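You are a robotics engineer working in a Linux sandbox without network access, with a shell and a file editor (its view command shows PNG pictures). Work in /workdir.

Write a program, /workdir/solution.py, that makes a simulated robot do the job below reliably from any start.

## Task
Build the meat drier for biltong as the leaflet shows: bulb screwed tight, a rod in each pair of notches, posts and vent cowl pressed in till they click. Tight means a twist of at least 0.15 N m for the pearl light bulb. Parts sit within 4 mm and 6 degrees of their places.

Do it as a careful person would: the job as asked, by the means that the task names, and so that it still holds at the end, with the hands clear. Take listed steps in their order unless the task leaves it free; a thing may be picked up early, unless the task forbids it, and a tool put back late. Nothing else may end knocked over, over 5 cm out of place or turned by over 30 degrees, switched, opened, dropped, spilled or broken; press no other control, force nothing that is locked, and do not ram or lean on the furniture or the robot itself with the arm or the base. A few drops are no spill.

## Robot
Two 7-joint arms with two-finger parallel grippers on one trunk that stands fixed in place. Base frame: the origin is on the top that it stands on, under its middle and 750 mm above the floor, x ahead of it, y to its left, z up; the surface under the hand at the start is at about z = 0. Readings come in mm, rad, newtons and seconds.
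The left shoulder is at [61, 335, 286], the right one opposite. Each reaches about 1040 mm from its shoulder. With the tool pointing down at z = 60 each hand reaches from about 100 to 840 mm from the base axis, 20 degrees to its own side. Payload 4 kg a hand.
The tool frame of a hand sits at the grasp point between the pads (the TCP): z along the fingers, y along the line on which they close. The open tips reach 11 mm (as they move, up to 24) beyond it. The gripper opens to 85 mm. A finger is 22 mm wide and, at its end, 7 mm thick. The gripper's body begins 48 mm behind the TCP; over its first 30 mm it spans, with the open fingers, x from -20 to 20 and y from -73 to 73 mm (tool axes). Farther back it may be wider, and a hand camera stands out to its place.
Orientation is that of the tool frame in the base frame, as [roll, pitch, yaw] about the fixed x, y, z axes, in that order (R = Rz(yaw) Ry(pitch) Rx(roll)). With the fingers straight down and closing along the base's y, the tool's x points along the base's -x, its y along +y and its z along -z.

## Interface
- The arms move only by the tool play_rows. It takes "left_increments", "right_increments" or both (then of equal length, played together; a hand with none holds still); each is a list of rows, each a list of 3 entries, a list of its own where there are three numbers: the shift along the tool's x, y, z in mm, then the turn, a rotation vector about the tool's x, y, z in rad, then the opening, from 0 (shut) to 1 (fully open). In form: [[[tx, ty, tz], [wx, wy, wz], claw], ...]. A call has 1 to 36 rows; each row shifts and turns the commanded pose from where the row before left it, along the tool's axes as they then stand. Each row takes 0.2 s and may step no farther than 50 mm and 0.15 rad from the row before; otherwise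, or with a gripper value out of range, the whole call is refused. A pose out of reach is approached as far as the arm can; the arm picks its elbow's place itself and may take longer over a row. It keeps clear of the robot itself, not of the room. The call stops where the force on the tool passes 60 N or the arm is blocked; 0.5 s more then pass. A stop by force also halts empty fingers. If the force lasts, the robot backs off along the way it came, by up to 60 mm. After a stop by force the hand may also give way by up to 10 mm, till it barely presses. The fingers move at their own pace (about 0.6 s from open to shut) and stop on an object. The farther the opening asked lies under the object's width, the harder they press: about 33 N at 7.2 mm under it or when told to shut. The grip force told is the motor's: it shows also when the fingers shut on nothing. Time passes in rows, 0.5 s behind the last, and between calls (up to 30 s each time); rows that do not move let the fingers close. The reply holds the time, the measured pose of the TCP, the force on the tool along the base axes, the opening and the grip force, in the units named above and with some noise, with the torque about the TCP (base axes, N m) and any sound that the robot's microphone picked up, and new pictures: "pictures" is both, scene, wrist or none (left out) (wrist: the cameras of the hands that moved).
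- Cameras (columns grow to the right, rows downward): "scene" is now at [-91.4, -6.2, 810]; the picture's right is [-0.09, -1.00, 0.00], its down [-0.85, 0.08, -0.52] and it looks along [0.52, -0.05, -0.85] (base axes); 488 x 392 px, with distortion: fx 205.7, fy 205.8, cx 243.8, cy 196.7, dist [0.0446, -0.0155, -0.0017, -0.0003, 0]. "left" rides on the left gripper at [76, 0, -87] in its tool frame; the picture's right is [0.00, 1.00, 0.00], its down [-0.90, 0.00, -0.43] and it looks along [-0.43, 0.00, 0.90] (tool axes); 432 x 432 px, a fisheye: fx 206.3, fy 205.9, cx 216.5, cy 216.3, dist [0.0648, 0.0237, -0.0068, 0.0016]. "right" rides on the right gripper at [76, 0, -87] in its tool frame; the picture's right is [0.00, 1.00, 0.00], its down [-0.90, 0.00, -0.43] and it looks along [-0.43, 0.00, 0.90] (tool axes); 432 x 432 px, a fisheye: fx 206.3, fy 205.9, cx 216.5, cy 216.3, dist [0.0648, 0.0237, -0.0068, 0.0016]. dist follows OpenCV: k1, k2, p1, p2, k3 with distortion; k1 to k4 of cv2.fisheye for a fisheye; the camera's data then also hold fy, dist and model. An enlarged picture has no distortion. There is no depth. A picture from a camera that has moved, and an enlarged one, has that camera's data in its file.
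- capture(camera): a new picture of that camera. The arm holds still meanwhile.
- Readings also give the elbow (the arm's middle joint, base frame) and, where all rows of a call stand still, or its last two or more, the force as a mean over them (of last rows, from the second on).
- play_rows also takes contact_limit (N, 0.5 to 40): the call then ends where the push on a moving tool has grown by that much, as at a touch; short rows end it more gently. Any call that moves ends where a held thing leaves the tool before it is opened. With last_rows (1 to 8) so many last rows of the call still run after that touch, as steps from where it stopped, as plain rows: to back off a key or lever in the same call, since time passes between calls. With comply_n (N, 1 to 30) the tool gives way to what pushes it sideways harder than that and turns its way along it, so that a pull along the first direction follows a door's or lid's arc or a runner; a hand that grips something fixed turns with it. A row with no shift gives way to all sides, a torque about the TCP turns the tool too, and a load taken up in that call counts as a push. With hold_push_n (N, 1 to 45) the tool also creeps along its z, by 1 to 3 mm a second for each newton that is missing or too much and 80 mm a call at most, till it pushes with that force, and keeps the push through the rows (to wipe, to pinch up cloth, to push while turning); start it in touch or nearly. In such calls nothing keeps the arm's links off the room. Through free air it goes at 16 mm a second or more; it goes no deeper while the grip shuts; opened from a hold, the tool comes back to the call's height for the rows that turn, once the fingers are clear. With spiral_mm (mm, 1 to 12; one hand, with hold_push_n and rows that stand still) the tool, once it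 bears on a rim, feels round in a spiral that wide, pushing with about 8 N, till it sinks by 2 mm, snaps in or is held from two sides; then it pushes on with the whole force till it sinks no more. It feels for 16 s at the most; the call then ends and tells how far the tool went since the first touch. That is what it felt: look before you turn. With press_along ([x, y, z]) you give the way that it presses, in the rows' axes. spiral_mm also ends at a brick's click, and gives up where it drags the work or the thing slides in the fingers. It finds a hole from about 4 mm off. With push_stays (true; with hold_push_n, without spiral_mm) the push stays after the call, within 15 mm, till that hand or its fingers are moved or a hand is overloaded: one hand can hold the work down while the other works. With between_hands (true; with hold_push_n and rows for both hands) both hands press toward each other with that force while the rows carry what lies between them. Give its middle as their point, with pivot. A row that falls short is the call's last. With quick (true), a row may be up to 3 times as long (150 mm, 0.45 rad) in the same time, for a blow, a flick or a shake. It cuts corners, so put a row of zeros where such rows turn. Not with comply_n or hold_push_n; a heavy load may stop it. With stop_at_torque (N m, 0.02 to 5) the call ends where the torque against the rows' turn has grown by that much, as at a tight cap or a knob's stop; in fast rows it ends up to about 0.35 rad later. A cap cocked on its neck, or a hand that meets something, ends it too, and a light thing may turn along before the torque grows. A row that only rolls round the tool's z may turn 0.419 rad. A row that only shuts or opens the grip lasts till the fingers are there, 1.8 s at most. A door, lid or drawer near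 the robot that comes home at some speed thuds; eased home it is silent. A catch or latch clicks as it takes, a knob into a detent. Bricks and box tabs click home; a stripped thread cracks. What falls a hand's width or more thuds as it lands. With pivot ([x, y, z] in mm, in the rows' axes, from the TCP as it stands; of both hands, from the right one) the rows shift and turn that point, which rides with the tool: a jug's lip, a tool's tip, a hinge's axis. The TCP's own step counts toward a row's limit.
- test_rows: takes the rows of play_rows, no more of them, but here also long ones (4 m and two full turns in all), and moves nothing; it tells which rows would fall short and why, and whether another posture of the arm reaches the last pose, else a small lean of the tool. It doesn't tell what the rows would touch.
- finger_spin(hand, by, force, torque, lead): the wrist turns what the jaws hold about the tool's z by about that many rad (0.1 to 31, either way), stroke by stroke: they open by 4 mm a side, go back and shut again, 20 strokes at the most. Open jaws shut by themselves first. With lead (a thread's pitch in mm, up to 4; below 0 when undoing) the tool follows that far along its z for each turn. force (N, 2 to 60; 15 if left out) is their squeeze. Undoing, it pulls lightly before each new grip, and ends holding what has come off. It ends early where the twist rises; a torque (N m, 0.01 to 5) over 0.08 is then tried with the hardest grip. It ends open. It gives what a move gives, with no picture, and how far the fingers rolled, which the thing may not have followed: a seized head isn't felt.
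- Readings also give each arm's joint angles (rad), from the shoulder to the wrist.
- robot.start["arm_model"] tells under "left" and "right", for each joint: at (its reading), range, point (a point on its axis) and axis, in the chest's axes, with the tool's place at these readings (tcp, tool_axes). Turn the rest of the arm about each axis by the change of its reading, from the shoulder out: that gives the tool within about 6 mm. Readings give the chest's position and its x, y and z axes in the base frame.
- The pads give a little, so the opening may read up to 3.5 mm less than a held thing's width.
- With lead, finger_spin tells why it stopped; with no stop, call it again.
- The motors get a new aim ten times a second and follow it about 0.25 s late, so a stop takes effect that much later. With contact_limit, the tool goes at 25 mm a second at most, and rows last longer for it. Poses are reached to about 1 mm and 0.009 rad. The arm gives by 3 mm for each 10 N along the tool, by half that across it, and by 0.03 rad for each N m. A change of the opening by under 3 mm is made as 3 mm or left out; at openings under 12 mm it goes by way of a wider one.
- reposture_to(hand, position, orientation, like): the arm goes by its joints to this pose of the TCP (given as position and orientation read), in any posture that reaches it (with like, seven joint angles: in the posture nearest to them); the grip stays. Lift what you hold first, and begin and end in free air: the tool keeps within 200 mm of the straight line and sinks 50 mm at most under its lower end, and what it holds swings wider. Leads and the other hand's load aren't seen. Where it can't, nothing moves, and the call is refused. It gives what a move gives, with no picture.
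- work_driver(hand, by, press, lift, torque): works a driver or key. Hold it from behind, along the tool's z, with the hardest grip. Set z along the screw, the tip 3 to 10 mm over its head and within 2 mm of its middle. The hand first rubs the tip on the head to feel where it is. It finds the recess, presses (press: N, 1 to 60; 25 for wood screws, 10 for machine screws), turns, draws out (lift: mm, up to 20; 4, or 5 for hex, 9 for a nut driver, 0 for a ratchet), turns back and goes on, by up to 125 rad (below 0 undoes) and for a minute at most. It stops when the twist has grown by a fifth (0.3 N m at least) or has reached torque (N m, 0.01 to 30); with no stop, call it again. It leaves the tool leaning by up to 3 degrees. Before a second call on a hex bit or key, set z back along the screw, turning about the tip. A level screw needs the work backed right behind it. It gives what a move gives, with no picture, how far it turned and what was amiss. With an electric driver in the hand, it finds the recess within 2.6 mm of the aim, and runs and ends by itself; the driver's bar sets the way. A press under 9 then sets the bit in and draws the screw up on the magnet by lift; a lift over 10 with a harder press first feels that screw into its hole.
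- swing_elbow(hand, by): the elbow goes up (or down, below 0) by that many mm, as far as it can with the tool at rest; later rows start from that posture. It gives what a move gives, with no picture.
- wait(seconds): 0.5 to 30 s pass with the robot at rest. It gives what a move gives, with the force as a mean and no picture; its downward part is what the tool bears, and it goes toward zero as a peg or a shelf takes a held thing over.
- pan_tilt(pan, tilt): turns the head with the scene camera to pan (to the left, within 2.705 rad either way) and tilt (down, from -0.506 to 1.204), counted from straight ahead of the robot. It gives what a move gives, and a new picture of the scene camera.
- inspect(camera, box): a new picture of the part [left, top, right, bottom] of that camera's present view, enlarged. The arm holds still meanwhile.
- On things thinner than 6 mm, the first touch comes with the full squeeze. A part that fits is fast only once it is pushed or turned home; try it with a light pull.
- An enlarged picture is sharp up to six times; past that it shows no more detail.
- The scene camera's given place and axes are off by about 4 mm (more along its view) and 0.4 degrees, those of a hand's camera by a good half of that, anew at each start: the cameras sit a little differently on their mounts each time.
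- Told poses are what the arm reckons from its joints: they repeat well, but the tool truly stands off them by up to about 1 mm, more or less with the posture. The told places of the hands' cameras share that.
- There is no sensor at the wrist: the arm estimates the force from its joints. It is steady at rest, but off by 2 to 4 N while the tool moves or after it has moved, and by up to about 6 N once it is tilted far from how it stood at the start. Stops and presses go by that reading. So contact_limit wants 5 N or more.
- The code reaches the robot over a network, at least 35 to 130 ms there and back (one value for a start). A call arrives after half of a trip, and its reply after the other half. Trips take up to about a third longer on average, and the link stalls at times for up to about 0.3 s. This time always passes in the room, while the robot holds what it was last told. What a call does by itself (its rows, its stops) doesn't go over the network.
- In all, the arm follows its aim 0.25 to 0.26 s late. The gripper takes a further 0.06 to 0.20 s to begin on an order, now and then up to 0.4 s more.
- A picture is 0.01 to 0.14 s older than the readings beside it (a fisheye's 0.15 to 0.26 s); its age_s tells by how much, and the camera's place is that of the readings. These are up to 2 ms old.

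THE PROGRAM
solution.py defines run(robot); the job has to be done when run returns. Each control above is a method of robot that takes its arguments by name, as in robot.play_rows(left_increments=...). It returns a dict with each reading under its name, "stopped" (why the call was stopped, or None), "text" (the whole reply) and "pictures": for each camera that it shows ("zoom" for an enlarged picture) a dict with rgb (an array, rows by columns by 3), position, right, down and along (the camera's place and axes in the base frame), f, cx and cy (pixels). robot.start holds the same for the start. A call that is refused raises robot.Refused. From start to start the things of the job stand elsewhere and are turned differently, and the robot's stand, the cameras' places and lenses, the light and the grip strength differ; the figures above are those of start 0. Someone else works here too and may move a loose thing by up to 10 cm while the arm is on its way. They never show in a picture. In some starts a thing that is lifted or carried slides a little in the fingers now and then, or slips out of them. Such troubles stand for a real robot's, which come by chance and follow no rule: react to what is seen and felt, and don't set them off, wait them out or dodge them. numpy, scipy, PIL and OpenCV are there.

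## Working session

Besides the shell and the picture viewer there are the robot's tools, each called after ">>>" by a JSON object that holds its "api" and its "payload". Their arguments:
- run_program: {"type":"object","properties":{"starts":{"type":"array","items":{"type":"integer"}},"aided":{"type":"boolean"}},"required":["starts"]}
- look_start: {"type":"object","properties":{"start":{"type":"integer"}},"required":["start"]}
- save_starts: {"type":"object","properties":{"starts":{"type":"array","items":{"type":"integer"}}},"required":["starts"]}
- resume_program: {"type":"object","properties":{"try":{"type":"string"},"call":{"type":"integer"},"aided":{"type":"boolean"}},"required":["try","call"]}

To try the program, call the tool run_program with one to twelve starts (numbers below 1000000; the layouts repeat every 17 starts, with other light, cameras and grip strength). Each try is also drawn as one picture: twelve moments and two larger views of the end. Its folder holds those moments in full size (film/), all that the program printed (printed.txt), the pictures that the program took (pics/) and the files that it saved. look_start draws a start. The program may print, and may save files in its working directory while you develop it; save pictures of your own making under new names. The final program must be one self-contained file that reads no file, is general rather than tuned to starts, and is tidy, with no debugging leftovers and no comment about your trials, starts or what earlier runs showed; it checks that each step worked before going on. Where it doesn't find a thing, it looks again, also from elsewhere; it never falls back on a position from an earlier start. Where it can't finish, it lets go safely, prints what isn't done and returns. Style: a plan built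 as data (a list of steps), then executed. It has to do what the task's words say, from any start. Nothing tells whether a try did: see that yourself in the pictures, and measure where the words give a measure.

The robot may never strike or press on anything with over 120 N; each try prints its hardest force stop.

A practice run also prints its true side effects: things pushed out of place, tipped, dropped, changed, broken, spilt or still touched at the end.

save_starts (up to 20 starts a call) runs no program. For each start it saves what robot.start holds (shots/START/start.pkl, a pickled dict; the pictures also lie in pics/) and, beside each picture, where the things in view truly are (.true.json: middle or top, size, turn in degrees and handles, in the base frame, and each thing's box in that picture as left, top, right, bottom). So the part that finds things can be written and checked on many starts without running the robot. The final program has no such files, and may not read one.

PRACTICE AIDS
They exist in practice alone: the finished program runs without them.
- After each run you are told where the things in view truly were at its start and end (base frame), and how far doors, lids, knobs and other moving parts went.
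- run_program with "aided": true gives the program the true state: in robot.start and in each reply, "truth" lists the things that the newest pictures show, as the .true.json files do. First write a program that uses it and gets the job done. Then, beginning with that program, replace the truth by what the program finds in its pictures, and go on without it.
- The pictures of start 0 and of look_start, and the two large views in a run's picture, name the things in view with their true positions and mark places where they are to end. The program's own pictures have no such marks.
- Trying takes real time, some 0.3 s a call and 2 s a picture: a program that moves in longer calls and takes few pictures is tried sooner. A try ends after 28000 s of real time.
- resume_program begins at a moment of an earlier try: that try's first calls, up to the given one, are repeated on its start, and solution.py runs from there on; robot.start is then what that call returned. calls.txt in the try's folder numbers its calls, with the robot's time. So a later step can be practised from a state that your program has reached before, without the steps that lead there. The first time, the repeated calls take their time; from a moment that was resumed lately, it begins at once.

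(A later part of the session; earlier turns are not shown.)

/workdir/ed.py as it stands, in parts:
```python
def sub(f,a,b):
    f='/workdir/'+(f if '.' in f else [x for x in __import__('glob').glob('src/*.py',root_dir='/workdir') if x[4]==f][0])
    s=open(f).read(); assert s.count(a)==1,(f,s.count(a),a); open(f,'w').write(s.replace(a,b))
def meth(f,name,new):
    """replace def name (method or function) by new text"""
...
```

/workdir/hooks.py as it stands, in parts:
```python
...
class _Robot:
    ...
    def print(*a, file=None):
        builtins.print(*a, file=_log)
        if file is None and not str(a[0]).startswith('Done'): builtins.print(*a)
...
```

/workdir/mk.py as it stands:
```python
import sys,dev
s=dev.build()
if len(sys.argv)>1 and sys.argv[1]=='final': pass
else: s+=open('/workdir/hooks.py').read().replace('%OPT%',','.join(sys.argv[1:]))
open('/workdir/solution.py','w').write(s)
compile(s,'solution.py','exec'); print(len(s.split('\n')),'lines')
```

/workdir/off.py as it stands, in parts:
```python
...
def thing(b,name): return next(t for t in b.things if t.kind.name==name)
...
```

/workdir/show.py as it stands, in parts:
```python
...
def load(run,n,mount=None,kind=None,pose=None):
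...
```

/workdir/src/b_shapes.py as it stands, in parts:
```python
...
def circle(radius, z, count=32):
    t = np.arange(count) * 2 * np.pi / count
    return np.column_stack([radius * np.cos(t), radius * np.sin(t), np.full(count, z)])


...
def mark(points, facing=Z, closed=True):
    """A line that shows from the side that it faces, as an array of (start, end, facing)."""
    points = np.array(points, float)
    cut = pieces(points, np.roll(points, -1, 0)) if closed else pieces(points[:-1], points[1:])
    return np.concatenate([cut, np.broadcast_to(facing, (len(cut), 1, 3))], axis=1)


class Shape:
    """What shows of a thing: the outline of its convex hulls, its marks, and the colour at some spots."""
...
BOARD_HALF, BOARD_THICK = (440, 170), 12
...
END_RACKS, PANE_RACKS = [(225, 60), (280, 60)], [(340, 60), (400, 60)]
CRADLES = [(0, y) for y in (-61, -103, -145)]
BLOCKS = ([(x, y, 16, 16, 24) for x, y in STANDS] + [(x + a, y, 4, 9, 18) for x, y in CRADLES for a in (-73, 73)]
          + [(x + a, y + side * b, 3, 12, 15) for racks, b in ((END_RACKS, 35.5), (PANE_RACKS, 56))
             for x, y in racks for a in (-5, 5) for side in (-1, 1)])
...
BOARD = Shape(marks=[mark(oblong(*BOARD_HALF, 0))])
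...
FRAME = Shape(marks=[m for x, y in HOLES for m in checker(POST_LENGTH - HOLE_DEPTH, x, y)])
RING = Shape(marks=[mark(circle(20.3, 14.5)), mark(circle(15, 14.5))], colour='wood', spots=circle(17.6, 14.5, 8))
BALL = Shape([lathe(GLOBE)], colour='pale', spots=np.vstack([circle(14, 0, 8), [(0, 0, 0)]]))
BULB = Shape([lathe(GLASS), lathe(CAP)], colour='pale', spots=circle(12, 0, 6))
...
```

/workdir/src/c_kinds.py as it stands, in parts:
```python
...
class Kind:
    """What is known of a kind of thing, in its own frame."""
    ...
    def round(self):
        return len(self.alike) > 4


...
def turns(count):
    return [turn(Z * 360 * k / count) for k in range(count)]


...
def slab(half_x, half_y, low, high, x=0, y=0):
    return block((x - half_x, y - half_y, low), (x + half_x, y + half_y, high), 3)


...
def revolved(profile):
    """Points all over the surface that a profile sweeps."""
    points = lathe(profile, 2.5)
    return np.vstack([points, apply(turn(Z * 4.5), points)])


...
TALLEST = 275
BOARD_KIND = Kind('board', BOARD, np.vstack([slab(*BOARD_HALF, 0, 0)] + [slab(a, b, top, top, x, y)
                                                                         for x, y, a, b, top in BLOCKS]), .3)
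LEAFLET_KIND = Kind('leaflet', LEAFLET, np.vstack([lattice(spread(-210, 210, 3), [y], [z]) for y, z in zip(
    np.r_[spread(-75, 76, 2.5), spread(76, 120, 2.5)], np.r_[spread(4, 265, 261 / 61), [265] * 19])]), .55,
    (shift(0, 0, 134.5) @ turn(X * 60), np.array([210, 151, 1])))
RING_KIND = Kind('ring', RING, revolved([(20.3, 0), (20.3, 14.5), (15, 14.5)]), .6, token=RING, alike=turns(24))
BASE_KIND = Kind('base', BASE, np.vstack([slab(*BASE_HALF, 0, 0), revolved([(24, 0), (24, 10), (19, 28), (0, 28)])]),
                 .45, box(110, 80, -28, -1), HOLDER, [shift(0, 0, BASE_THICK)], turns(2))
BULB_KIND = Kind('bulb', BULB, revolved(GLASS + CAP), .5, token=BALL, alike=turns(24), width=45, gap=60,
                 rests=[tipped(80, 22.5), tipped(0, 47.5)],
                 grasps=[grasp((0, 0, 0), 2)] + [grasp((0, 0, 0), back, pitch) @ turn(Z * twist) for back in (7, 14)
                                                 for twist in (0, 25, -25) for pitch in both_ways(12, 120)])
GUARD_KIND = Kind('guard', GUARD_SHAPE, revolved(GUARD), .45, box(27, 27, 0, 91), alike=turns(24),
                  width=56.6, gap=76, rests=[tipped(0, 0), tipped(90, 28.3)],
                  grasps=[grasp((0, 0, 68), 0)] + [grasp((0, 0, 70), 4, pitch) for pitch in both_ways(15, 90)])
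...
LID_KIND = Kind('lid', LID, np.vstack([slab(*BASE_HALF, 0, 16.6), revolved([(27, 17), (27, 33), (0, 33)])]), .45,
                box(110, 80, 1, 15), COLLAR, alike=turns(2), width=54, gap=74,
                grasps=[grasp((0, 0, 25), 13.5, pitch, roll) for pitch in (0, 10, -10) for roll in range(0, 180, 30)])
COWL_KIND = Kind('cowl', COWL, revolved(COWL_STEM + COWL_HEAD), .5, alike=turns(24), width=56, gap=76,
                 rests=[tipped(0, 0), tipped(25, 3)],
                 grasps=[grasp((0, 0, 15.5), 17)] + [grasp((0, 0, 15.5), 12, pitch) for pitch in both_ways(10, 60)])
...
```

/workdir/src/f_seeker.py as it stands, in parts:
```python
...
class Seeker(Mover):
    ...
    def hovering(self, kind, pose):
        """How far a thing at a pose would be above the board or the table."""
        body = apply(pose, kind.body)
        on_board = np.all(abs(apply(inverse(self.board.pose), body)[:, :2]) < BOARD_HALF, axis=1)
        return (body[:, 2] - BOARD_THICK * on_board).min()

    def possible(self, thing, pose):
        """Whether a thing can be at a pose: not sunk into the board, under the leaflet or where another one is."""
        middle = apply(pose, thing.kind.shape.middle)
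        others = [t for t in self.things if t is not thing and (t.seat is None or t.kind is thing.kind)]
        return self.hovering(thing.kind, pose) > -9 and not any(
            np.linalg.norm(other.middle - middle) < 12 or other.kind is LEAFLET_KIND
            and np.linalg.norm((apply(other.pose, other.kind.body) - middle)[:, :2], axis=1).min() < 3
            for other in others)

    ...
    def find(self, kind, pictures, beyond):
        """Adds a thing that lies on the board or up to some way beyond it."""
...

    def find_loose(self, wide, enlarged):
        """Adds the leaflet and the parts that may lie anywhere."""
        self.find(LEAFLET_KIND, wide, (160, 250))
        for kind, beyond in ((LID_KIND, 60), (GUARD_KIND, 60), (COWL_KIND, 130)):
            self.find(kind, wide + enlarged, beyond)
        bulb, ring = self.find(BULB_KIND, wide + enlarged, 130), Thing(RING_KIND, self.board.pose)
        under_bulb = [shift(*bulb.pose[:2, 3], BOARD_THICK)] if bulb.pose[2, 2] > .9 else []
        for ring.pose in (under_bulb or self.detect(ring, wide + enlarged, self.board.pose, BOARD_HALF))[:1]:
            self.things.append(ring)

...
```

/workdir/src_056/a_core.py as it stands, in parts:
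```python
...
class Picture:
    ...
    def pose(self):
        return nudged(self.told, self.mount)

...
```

```bash
cd /workdir && cat > /tmp/e.py <<'EOF'
from ed import *
sub('b', """RING = Shape(marks=[mark(circle(20.3, 14.5)), mark(circle(15, 14.5))], colour='wood', spots=circle(17.6, 14.5, 8))
""", "")
sub('b', """CRADLES = [(0, y) for y in (-61, -103, -145)]
""", """CRADLES = [(0, y) for y in (-61, -103, -145)]
BULB_REST, RING = (-185, 125, 0), [(20.3, 14.5), (15, 14.5)]
""")
sub('c', """BOARD_KIND = Kind('board', BOARD, np.vstack([slab(*BOARD_HALF, 0, 0)] + [slab(a, b, top, top, x, y)
                                                                         for x, y, a, b, top in BLOCKS]), .3)
""", """BOARD_KIND = Kind('board', BOARD, np.vstack([slab(*BOARD_HALF, 0, 0), revolved(RING) + BULB_REST]
                                            + [slab(a, b, top, top, x, y) for x, y, a, b, top in BLOCKS]), .3)
""")
sub('c', """RING_KIND = Kind('ring', RING, revolved([(20.3, 0), (20.3, 14.5), (15, 14.5)]), .6, token=RING, alike=turns(24))
""", "")
meth('f', 'find_loose', '''    def find_loose(self, wide, enlarged):
        """Adds the leaflet and the parts that may lie anywhere."""
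        self.find(LEAFLET_KIND, wide, (160, 250))
        for kind, beyond in ((LID_KIND, 60), (GUARD_KIND, 60), (COWL_KIND, 130), (BULB_KIND, 130)):
            self.find(kind, wide + enlarged, beyond)
''')
sub('f', """        return self.hovering(thing.kind, pose) > -9 and not any(""", """        return self.hovering(thing.kind, pose) > (-9 if abs(pose[2, 2]) > .5 else -15) and not any(""")
EOF
PYTHONPATH=. python3 /tmp/e.py; cat src/d_relief.py src/e_mover.py; sed -n 120,128p src/b_shapes.py
```

```text
# ---------------------------------------------------------------- room to move

MAST = np.vstack([revolved([(0, z), (50, z)]) + X * -z / 9 for z in range(60, 800, 100)])


class Relief:
    """The height of everything on the table, on a grid, with things widened by each of some margins."""
    CELL, CORNER, SIZE = 2, np.array([-700, -1400]), np.array([1100, 1300])
    MARGINS = {2: np.inf, 5: 3, 9: 1, 15: .3}       # with what it costs to come that near

    def __init__(self, things, least=0):
        points = np.vstack([MAST] + [apply(thing.pose, thing.kind.body) for thing in things])
        points = points[np.argsort(points[:, 2])]
        height = np.zeros(self.SIZE, np.float32)
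        height[tuple(self.cells(points).T)] = points[:, 2]
        height = cv2.morphologyEx(np.maximum(height, least), cv2.MORPH_CLOSE, np.ones((3, 3)))
        self.grown = {margin: cv2.dilate(height, cv2.getStructuringElement(cv2.MORPH_ELLIPSE, (margin | 1,) * 2))
                      for margin in self.MARGINS}

    def cells(self, points):
        return np.clip(np.rint((points[..., :2] - self.CORNER) / self.CELL).astype(int), 0, self.SIZE - 1)

    def height(self, points, margin=2):
        return self.grown[margin][tuple(self.cells(points).T)]

    def gap(self, points, margin):
        """How far the points stay above everything."""
        return (points[:, 2] - self.height(points, margin)).min()

    def crowding(self, points):
        cells = tuple(self.cells(points).T)
        return next((cost for margin, cost in self.MARGINS.items()
                     if (points[:, 2] - self.grown[margin][cells]).min() < 1.2), 0)

    def spaces(self, places, level):
        """How far it is from some places to anything that is higher or lower than a level."""
        return self.CELL * ndimage.distance_transform_edt(abs(self.grown[2] - level) < 2)[tuple(self.cells(places).T)]

    def clearings(self, board, away):
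        """The roomiest spots on the board, other than the one at a point."""
        places = apply(board, lattice(*(spread(40 - half, half - 40, 6) for half in BOARD_HALF), [0]))
        room, spots = self.spaces(places, board[2, 3]), [away]
        for _ in range(3):
            room[np.linalg.norm((places - spots[-1])[:, :2], axis=1) < 50] = 0
            spots.append(places[room.argmax()])
        return spots[1:]

    def floor(self, cloud, first, count, margin):
        """How low the origin of a cloud of points can go, on a grid of four cells that begins at a point."""
        cloud = cloud[np.argsort(cloud[:, 2])]
        steps, lowest = np.unique(np.rint(cloud[:, :2] / (2 * self.CELL)).astype(int), axis=0, return_index=True)
        floor = np.full(count, -np.inf, np.float32)
        for (i, j), z in zip(2 * steps + self.cells(first), cloud[lowest, 2].tolist()):
            np.maximum(floor, self.grown[margin][i:i + 4 * count[0]:4, j:j + 4 * count[1]:4] - z, out=floor)
        return floor


def route(arm, relief, board, cloud, goal, clearance, loaded):
    """The legs of a free way for a cloud of points in the tool frame, from where the arm is to a goal.

    A load is kept low, the empty hand high, and both over the board. The hand turns at one place on the way.
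    A leg ends after each climb."""
    step, ends, start = 4 * relief.CELL, (arm.aim, goal), arm.aim[:3, 3]
    low = np.floor((np.minimum(start, goal[:3, 3]) - 180 - start)[:2] / step)
    count = (np.ceil((np.maximum(start, goal[:3, 3]) + 180 - start)[:2] / step) - low + 1).astype(int)
    places = lattice(*(start[k] + step * (low[k] + np.arange(count[k])) for k in (0, 1)), [0])
    attitudes = [p[:3, :3] for p in [arm.aim] + arm.between(arm.aim, goal, np.inf, 6)]
    clouds = cloud @ attitudes[0].T, cloud @ attitudes[-1].T, np.vstack([cloud @ a.T for a in attitudes])
    levels = np.array([relief.floor(c, places[0], count, 9 if loaded else 15) + clearance for c in clouds])
    lowest = levels[:2].min((1, 2))
    if not loaded:
        lowest = [np.minimum(arm.ceiling(places, end), max(start[2], goal[2, 3])).reshape(count) for end in ends]
        levels = np.maximum(levels, np.minimum(*lowest))

    outside = np.maximum(abs(apply(inverse(board), places)[:, :2]) - BOARD_HALF + 50, 0).max(1).reshape(count)
    prices = []
    for level, least, end in zip(levels, lowest, ends):
        wrists = places + Z * level.reshape(-1, 1) + arm.wrist(end) - end[:3, 3]
        prices.append(1 + outside / 25 + abs(level - least) / 25 + 200 * ~arm.spans(wrists).reshape(count)
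                      + np.minimum(ndimage.maximum_filter(level, 5) - level, 60) / 30)
    prices, heights = np.ravel(prices), levels[:2].ravel()
    nodes = np.arange(prices.size).reshape(2, *count)
    pairs = [(nodes[:, 1:], nodes[:, :-1], step), (nodes[..., 1:], nodes[..., :-1], step),
             (nodes[:, 1:, 1:], nodes[:, :-1, :-1], step * 2 ** .5),
             (nodes[:, 1:, :-1], nodes[:, :-1, 1:], step * 2 ** .5), (nodes[0], nodes[1], 10)]
    weights = [(prices[a] + prices[b]) / 2 * (length + abs(heights[a] - heights[b]) / 2) for a, b, length in pairs]
    weights[-1] += 8 * (levels[2] - levels[:2].max(0))
    links = tuple(np.concatenate([pair[k].ravel() for pair in pairs]) for k in (0, 1))
    graph = sparse.csr_matrix((np.concatenate([w.ravel() for w in weights]), links), (prices.size,) * 2)
    first, last = (nodes[k][tuple((np.rint((end[:2, 3] - start[:2]) / step) - low).astype(int))]
                   for k, end in enumerate(ends))
    onward = dijkstra(graph, directed=False, indices=last, return_predecessors=True)[1]
    path = [first]
    while path[-1] != last:
        path.append(onward[path[-1]])
    layers, spots = np.divmod(path, len(places))
    heights = heights[path]
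    turning = np.flatnonzero(np.diff(layers))
    heights[turning] = heights[turning + 1] = levels[2].ravel()[spots[turning]]
    heights = np.maximum(heights[:-1], heights[1:])
    for index in np.flatnonzero(heights[3:] > heights[:-3] + 6)[::-1]:
        heights[index] = heights[index:index + 2].max()
    if not loaded:
        heights = np.minimum(np.maximum.accumulate(np.maximum(heights, start[2])),
                             np.maximum.accumulate(np.maximum(heights, goal[2, 3])[::-1])[::-1])

    legs, begin, z = [[]], 0, start[2]
    while begin < len(heights):
        end = begin + 1
        while end < len(heights) and layers[end + 1] == layers[end] == layers[begin] \
                and np.ptp(heights[begin:end + 1]) < 10:
            end += 1
        level = heights[begin:end].max()
        line = places[spots[begin:end + 1], None, :2].astype(np.float32)
        line = np.vstack([line[0], cv2.approxPolyDP(line, 4, False)[1:-1, 0], line[-1]])
        legs[-1].append(frame((*line[0], level), ends[layers[begin]][:3, :3]))
        if level > z + 10:
            legs.append([])
        legs[-1] += [frame((*xy, level), ends[layers[end]][:3, :3]) for xy in line[1:]]
        begin, z = end, level
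    legs[-1] += [frame((*goal[:2, 3], max(z, goal[2, 3])), goal[:3, :3]), goal]
    return legs


def stretches(arm, relief, load, legs):
    """Legs cut into stretches, short ones where a load (points in the tool frame) would catch if it had slid down."""
    found, poses = [], [arm.aim]
    for leg in legs:
        poses, begin = poses[-1:], 0
        for goal in leg:
            poses += arm.between(poses[-1], goal, 10, 6) if apart(poses[-1], goal) > .1 else []
        floors = np.array([pose[2, 3] - relief.gap(apply(pose, load), 2) for pose in poses])
        for end in range(len(poses)):
            run = floors[begin:end + 1]
            if end - begin > 2 and (run - np.minimum.accumulate(run)).max() > 4:
                found.append(poses[begin + 1:end])
                begin = end - 1
        found.append(poses[begin + 1:])
    return [stretch for stretch in found if stretch]
# ---------------------------------------------------------------- moving among the things

class Mover:
    """Moves the right hand, and what it holds, among the things that are known."""

    def __init__(self, robot):
        self.robot, self.arm = robot, Arm(robot, 'right')
        self.things, self.board, self.base = [], None, None
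        self.unseen = TALLEST       # the height up to which things may stand that have not been found yet
        self.held, self.grip, self.first_grip, self.grip_width, self.source = None, None, None, 0, None

    def get_ready(self):
        """Puts the left arm out of the way and the right one high, elbow up, beside the scene camera's view."""
        left = Arm(self.robot, 'left')
        for arm in (left, self.arm):
            arm.go(moved(arm.aim, Z * (390 - arm.aim[2, 3])))
        for arm, goal in ((left, hand_pose((330, 520, 390), -20)), (self.arm, hand_pose((420, -250, 400), -135))):
            for start in (goal, moved(goal, 100 * X), moved(goal, -100 * X), goal):
                if arm.reposture(goal):
                    break
                arm.go(start, rest=1)

    def relief(self, *without):
        return Relief([thing for thing in self.things if thing not in (*without, self.held)], self.unseen)

    def move(self, *goals, **options):
        """Moves through the goals; returns whether a touch ended the move."""
        stopped = self.arm.go(*goals, **options)
        if self.held:
            self.held.pose = self.arm.pose @ self.grip
            if self.arm.width < self.arm.opening + 1.2 or 'left the tool' in str(stopped):
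                lost, self.held = self.held, None
                raise Trouble(f'the {lost.kind.name} slipped out of the fingers')
            if self.arm.width < self.grip_width - 1.5:
                self.grip_width = self.arm.width
                raise Trouble(f'the {self.held.kind.name} hangs by the finger tips')
        if stopped and not {'contact_limit', 'hold_push_n'} & set(options):
            raise Trouble(f'the arm was stopped: {stopped}')
        return bool(stopped)

    def travel(self, goal):
        """Takes the empty hand to a pose."""
        relief, cloud = self.relief(), hand_points(round(self.arm.opening))
        way = [goal]
        if any(relief.gap(apply(pose, cloud), 15) < 12 for pose in self.arm.between(self.arm.aim, goal, 12, 5)):
            way = sum(route(self.arm, relief, self.board.pose, cloud, goal, 15, False), [])
        self.move(*way, step=40, arc=8, rest=4)
        if abs(self.arm.reply['right_joint angles'][2]) > 1 and goal[2, 3] > 380 and self.arm.reposture(goal):
            self.move(rest=3)

    def room(self, relief, pose, opening):
        """What it costs to have the hand at a pose: infinite where it can't be."""
        if pose[2, 2] > -.25 or not self.arm.reaches(pose):
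            return np.inf
        wrist, elbow = self.arm.wrist(pose), self.arm.elbow(pose)
        forearm = (wrist + spread(0, .8, .1)[:, None, None] * (elbow - wrist) + circle(40, -50, 8)).reshape(-1, 3)
        return relief.crowding(np.vstack([apply(pose, hand_points(round(opening))), forearm]))
@cache
def hand_points(width):
    boxes = hand_boxes(width) + [(shift(40, 0, -125), np.array([40, 20, 12]))]
    return np.vstack([apply(pose, block(-half, half, 7 if half[1] < 7 else 16)) for pose, half in boxes]
                     + [circle(48, z, 16) for z in range(-140, -340, -25)])


# The board's and the base's frames lie in the middle of their top faces, the bulb's in the middle of its
# globe, the rod's in its middle, and those of all other parts in the middle of their undersides.
```

>>> {"api": "save_starts", "payload": {"starts": [400,401,402,403,404,405,406,407,408,409,410,411,412,413,414,415,416,417,418,419]}}

```text
shots/400: start.pkl, pics/000_scene.true.json, pics/000_right.true.json, pics/000_left.true.json
shots/401: start.pkl, pics/000_scene.true.json, pics/000_right.true.json, pics/000_left.true.json
shots/402: start.pkl, pics/000_scene.true.json, pics/000_right.true.json, pics/000_left.true.json
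shots/403: start.pkl, pics/000_scene.true.json, pics/000_right.true.json, pics/000_left.true.json
shots/404: start.pkl, pics/000_scene.true.json, pics/000_right.true.json, pics/000_left.true.json
shots/405: start.pkl, pics/000_scene.true.json, pics/000_right.true.json, pics/000_left.true.json
shots/406: start.pkl, pics/000_scene.true.json, pics/000_right.true.json, pics/000_left.true.json
shots/407: start.pkl, pics/000_scene.true.json, pics/000_right.true.json, pics/000_left.true.json
shots/408: start.pkl, pics/000_scene.true.json, pics/000_right.true.json, pics/000_left.true.json
shots/409: start.pkl, pics/000_scene.true.json, pics/000_right.true.json, pics/000_left.true.json
shots/410: start.pkl, pics/000_scene.true.json, pics/000_right.true.json, pics/000_left.true.json
shots/411: start.pkl, pics/000_scene.true.json, pics/000_right.true.json, pics/000_left.true.json
shots/412: start.pkl, pics/000_scene.true.json, pics/000_right.true.json, pics/000_left.true.json
shots/413: start.pkl, pics/000_scene.true.json, pics/000_right.true.json, pics/000_left.true.json
shots/414: start.pkl, pics/000_scene.true.json, pics/000_right.true.json, pics/000_left.true.json
shots/415: start.pkl, pics/000_scene.true.json, pics/000_right.true.json, pics/000_left.true.json
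shots/416: start.pkl, pics/000_scene.true.json, pics/000_right.true.json, pics/000_left.true.json
shots/417: start.pkl, pics/000_scene.true.json, pics/000_right.true.json, pics/000_left.true.json
shots/418: start.pkl, pics/000_scene.true.json, pics/000_right.true.json, pics/000_left.true.json
shots/419: start.pkl, pics/000_scene.true.json, pics/000_right.true.json, pics/000_left.true.json
```

```bash
cd /workdir; ls shots/400 shots/400/pics; python3 -c "
import json,glob
f=sorted(glob.glob('shots/400/**/*scene*.true.json',recursive=True))[0]
d=json.load(open(f)); print(type(d)); print(json.dumps(d)[:900])"
```

```text
shots/400:
pics
start.pkl

shots/400/pics:
000_left.json
000_left.png
000_left.true.json
000_right.json
000_right.png
000_right.true.json
000_scene.json
000_scene.png
000_scene.true.json
<class 'dict'>
{"time_s": 0.0, "things": [{"name": "bulb guard", "centre": [598.0, -371.0, 59.0], "size": [57.0, 57.0, 94.0], "yaw": 135.0, "tilt": 0, "foot_top_z": [12.0, 106.0], "box": [303, 132, 321, 155]}, {"name": "end panel", "centre": [285.0, 19.0, 111.0], "size": [3.0, 110.0, 198.0], "yaw": 135.0, "tilt": 2, "foot_top_z": [12.0, 210.0], "box": [218, 178, 242, 221]}, {"name": "clear side pane", "centre": [203.0, 101.0, 111.0], "size": [3.0, 170.0, 198.0], "yaw": 135.0, "tilt": 2, "foot_top_z": [12.0, 210.0], "box": [187, 194, 228, 246]}, {"name": "end panel", "centre": [246.0, 58.0, 111.0], "size": [3.0, 110.0, 198.0], "yaw": 135.0, "tilt": 2, "foot_top_z": [12.0, 210.0], "box": [206, 188, 233, 230]}, {"name": "clear side pane", "centre": [161.0, 143.0, 111.0], "size": [3.0, 170.0, 198.0], "yaw": 135.0, "tilt": 2, "foot_top_z": [12.0, 210.0], "box": [173, 208, 217, 258]}, {"name": "hanging rod",
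```

>>> {"api": "save_starts", "payload": {"starts": [420,421,422,423,424,425,426,427,428,429,430,431,432,433,434,435,436,437,438,439]}}

```text
shots/420: start.pkl, pics/000_scene.true.json, pics/000_right.true.json, pics/000_left.true.json
shots/421: start.pkl, pics/000_scene.true.json, pics/000_right.true.json, pics/000_left.true.json
shots/422: start.pkl, pics/000_scene.true.json, pics/000_right.true.json, pics/000_left.true.json
shots/423: start.pkl, pics/000_scene.true.json, pics/000_right.true.json, pics/000_left.true.json
shots/424: start.pkl, pics/000_scene.true.json, pics/000_right.true.json, pics/000_left.true.json
shots/425: start.pkl, pics/000_scene.true.json, pics/000_right.true.json, pics/000_left.true.json
shots/426: start.pkl, pics/000_scene.true.json, pics/000_right.true.json, pics/000_left.true.json
shots/427: start.pkl, pics/000_scene.true.json, pics/000_right.true.json, pics/000_left.true.json
shots/428: start.pkl, pics/000_scene.true.json, pics/000_right.true.json, pics/000_left.true.json
shots/429: start.pkl, pics/000_scene.true.json, pics/000_right.true.json, pics/000_left.true.json
shots/430: start.pkl, pics/000_scene.true.json, pics/000_right.true.json, pics/000_left.true.json
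shots/431: start.pkl, pics/000_scene.true.json, pics/000_right.true.json, pics/000_left.true.json
shots/432: start.pkl, pics/000_scene.true.json, pics/000_right.true.json, pics/000_left.true.json
shots/433: start.pkl, pics/000_scene.true.json, pics/000_right.true.json, pics/000_left.true.json
shots/434: start.pkl, pics/000_scene.true.json, pics/000_right.true.json, pics/000_left.true.json
shots/435: start.pkl, pics/000_scene.true.json, pics/000_right.true.json, pics/000_left.true.json
shots/436: start.pkl, pics/000_scene.true.json, pics/000_right.true.json, pics/000_left.true.json
shots/437: start.pkl, pics/000_scene.true.json, pics/000_right.true.json, pics/000_left.true.json
shots/438: start.pkl, pics/000_scene.true.json, pics/000_right.true.json, pics/000_left.true.json
shots/439: start.pkl, pics/000_scene.true.json, pics/000_right.true.json, pics/000_left.true.json
```

>>> {"api": "save_starts", "payload": {"starts": [440,441,442,443,444,445,446,447,448,449,450,451,452,453,454,455,456,457,458,459]}}

```text
shots/440: start.pkl, pics/000_scene.true.json, pics/000_right.true.json, pics/000_left.true.json
shots/441: start.pkl, pics/000_scene.true.json, pics/000_right.true.json, pics/000_left.true.json
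shots/442: start.pkl, pics/000_scene.true.json, pics/000_right.true.json, pics/000_left.true.json
shots/443: start.pkl, pics/000_scene.true.json, pics/000_right.true.json, pics/000_left.true.json
shots/444: start.pkl, pics/000_scene.true.json, pics/000_right.true.json, pics/000_left.true.json
shots/445: start.pkl, pics/000_scene.true.json, pics/000_right.true.json, pics/000_left.true.json
shots/446: start.pkl, pics/000_scene.true.json, pics/000_right.true.json, pics/000_left.true.json
shots/447: start.pkl, pics/000_scene.true.json, pics/000_right.true.json, pics/000_left.true.json
shots/448: start.pkl, pics/000_scene.true.json, pics/000_right.true.json, pics/000_left.true.json
shots/449: start.pkl, pics/000_scene.true.json, pics/000_right.true.json, pics/000_left.true.json
shots/450: start.pkl, pics/000_scene.true.json, pics/000_right.true.json, pics/000_left.true.json
shots/451: start.pkl, pics/000_scene.true.json, pics/000_right.true.json, pics/000_left.true.json
shots/452: start.pkl, pics/000_scene.true.json, pics/000_right.true.json, pics/000_left.true.json
shots/453: start.pkl, pics/000_scene.true.json, pics/000_right.true.json, pics/000_left.true.json
shots/454: start.pkl, pics/000_scene.true.json, pics/000_right.true.json, pics/000_left.true.json
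shots/455: start.pkl, pics/000_scene.true.json, pics/000_right.true.json, pics/000_left.true.json
shots/456: start.pkl, pics/000_scene.true.json, pics/000_right.true.json, pics/000_left.true.json
shots/457: start.pkl, pics/000_scene.true.json, pics/000_right.true.json, pics/000_left.true.json
shots/458: start.pkl, pics/000_scene.true.json, pics/000_right.true.json, pics/000_left.true.json
shots/459: start.pkl, pics/000_scene.true.json, pics/000_right.true.json, pics/000_left.true.json
```

>>> {"api": "save_starts", "payload": {"starts": [460,461,462,463,464,465,466,467,468,469,470,471,472,473,474,475,476,477,478,479]}}

```text
shots/460: start.pkl, pics/000_scene.true.json, pics/000_right.true.json, pics/000_left.true.json
shots/461: start.pkl, pics/000_scene.true.json, pics/000_right.true.json, pics/000_left.true.json
shots/462: start.pkl, pics/000_scene.true.json, pics/000_right.true.json, pics/000_left.true.json
shots/463: start.pkl, pics/000_scene.true.json, pics/000_right.true.json, pics/000_left.true.json
shots/464: start.pkl, pics/000_scene.true.json, pics/000_right.true.json, pics/000_left.true.json
shots/465: start.pkl, pics/000_scene.true.json, pics/000_right.true.json, pics/000_left.true.json
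shots/466: start.pkl, pics/000_scene.true.json, pics/000_right.true.json, pics/000_left.true.json
shots/467: start.pkl, pics/000_scene.true.json, pics/000_right.true.json, pics/000_left.true.json
shots/468: start.pkl, pics/000_scene.true.json, pics/000_right.true.json, pics/000_left.true.json
shots/469: start.pkl, pics/000_scene.true.json, pics/000_right.true.json, pics/000_left.true.json
shots/470: start.pkl, pics/000_scene.true.json, pics/000_right.true.json, pics/000_left.true.json
shots/471: start.pkl, pics/000_scene.true.json, pics/000_right.true.json, pics/000_left.true.json
shots/472: start.pkl, pics/000_scene.true.json, pics/000_right.true.json, pics/000_left.true.json
shots/473: start.pkl, pics/000_scene.true.json, pics/000_right.true.json, pics/000_left.true.json
shots/474: start.pkl, pics/000_scene.true.json, pics/000_right.true.json, pics/000_left.true.json
shots/475: start.pkl, pics/000_scene.true.json, pics/000_right.true.json, pics/000_left.true.json
shots/476: start.pkl, pics/000_scene.true.json, pics/000_right.true.json, pics/000_left.true.json
shots/477: start.pkl, pics/000_scene.true.json, pics/000_right.true.json, pics/000_left.true.json
shots/478: start.pkl, pics/000_scene.true.json, pics/000_right.true.json, pics/000_left.true.json
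shots/479: start.pkl, pics/000_scene.true.json, pics/000_right.true.json, pics/000_left.true.json
```

>>> {"api": "save_starts", "payload": {"starts": [480,481,482,483,484,485,486,487,488,489,490,491,492,493,494,495,496,497,498,499]}}

```text
shots/480: start.pkl, pics/000_scene.true.json, pics/000_right.true.json, pics/000_left.true.json
shots/481: start.pkl, pics/000_scene.true.json, pics/000_right.true.json, pics/000_left.true.json
shots/482: start.pkl, pics/000_scene.true.json, pics/000_right.true.json, pics/000_left.true.json
shots/483: start.pkl, pics/000_scene.true.json, pics/000_right.true.json, pics/000_left.true.json
shots/484: start.pkl, pics/000_scene.true.json, pics/000_right.true.json, pics/000_left.true.json
shots/485: start.pkl, pics/000_scene.true.json, pics/000_right.true.json, pics/000_left.true.json
shots/486: start.pkl, pics/000_scene.true.json, pics/000_right.true.json, pics/000_left.true.json
shots/487: start.pkl, pics/000_scene.true.json, pics/000_right.true.json, pics/000_left.true.json
shots/488: start.pkl, pics/000_scene.true.json, pics/000_right.true.json, pics/000_left.true.json
shots/489: start.pkl, pics/000_scene.true.json, pics/000_right.true.json, pics/000_left.true.json
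shots/490: start.pkl, pics/000_scene.true.json, pics/000_right.true.json, pics/000_left.true.json
shots/491: start.pkl, pics/000_scene.true.json, pics/000_right.true.json, pics/000_left.true.json
shots/492: start.pkl, pics/000_scene.true.json, pics/000_right.true.json, pics/000_left.true.json
shots/493: start.pkl, pics/000_scene.true.json, pics/000_right.true.json, pics/000_left.true.json
shots/494: start.pkl, pics/000_scene.true.json, pics/000_right.true.json, pics/000_left.true.json
shots/495: start.pkl, pics/000_scene.true.json, pics/000_right.true.json, pics/000_left.true.json
shots/496: start.pkl, pics/000_scene.true.json, pics/000_right.true.json, pics/000_left.true.json
shots/497: start.pkl, pics/000_scene.true.json, pics/000_right.true.json, pics/000_left.true.json
shots/498: start.pkl, pics/000_scene.true.json, pics/000_right.true.json, pics/000_left.true.json
shots/499: start.pkl, pics/000_scene.true.json, pics/000_right.true.json, pics/000_left.true.json
```

```bash
cd /workdir && cat > odd.py <<'EOF'
import json,glob,sys,numpy as np
c,s=np.cos(np.radians(135)),np.sin(np.radians(135))
def uv(p):
    d=np.array(p[:2])-(484.7,-94.9); return round(c*d[0]+s*d[1]),round(-s*d[0]+c*d[1]),round(p[2])
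for n in range(int(sys.argv[1]),int(sys.argv[2])):
    T={}
    for f in glob.glob(f'shots/{n}/pics/*.true.json'):
        for t in json.load(open(f))['things']: T.setdefault(t['name'],{})[tuple(t['centre'])]=t
    out=[]
    for name,k,zs in (('pearl light bulb','B',(31,47)),('bulb guard','G',(59,)),('vent cowl','C',(28,)),('drier lid','L',(29,))):
        if name not in T: out.append(k+' unseen'); continue
        t=list(T[name].values())[0]; u,v,z=uv(t['centre'])
        if z not in zs or (k!='B' and t['tilt']>3) or u>-100 or u<-430 or abs(v)>160: out.append(f"{k}{u,v,z} t{t['tilt']}")
    for name,z in (('corner post',121),('end panel',111),('clear side pane',111),('hanging rod',28),('drier base',40)):
        for t in T.get(name,{}).values():
            if abs(t['centre'][2]-z)>1: out.append(f"{name}{uv(t['centre'])}")
    if out: print(n,' '.join(out))
EOF
python3 odd.py 400 500
```

```text
401 B(-452, 102, 24) t95
403 B(41, 223, 19) t77
404 C(-460, 61, 16) t3
405 C(-432, 107, 28) t0
406 C(-456, 78, 22) t25
410 B(-170, 90, 32) t76
411 B(10, 244, 19) t77
412 C(-456, 100, 22) t25
413 C(-455, 94, 22) t27
418 B(-452, 102, 24) t95
420 B(41, 223, 19) t77
421 C(-460, 61, 16) t3
422 C(-432, 107, 28) t0
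423 C(-456, 79, 22) t25
427 B(-170, 90, 32) t76
428 B(10, 244, 19) t77
429 C(-456, 100, 22) t25
430 C(-455, 94, 22) t27
435 B(-452, 102, 24) t95
437 B(41, 223, 19) t77
438 C(-460, 61, 16) t3
439 C(-432, 107, 28) t0
440 C(-456, 78, 22) t25
444 B(-170, 90, 32) t76
445 B(10, 244, 19) t77
446 C(-456, 101, 22) t25
447 C(-455, 94, 22) t27
452 B(-452, 102, 24) t95
454 B(41, 223, 19) t77
455 C(-460, 61, 16) t3
456 C(-432, 107, 28) t0
457 C(-456, 78, 22) t25
461 B(-170, 90, 32) t76
462 B(10, 244, 19) t77
463 C(-456, 100, 22) t25
464 C(-455, 94, 22) t27
469 B(-452, 102, 24) t95
471 B(41, 223, 19) t77
472 C(-460, 61, 16) t3
473 C(-432, 107, 28) t0
474 C(-456, 79, 22) t25
478 B(-170, 90, 32) t76
479 B(10, 244, 19) t77
480 C(-456, 100, 22) t25
481 C(-455, 94, 22) t27
486 B(-452, 102, 24) t95
488 B(41, 223, 19) t77
489 C(-460, 61, 16) t3
490 C(-432, 107, 28) t0
491 C(-456, 78, 22) t25
495 B(-170, 90, 32) t76
496 B(10, 244, 19) t77
497 C(-456, 100, 22) t25
498 C(-455, 94, 22) t27
```

```bash
cd /workdir && python3 mk.py && python3 -c "import solution"
```

```text
2079 lines
```

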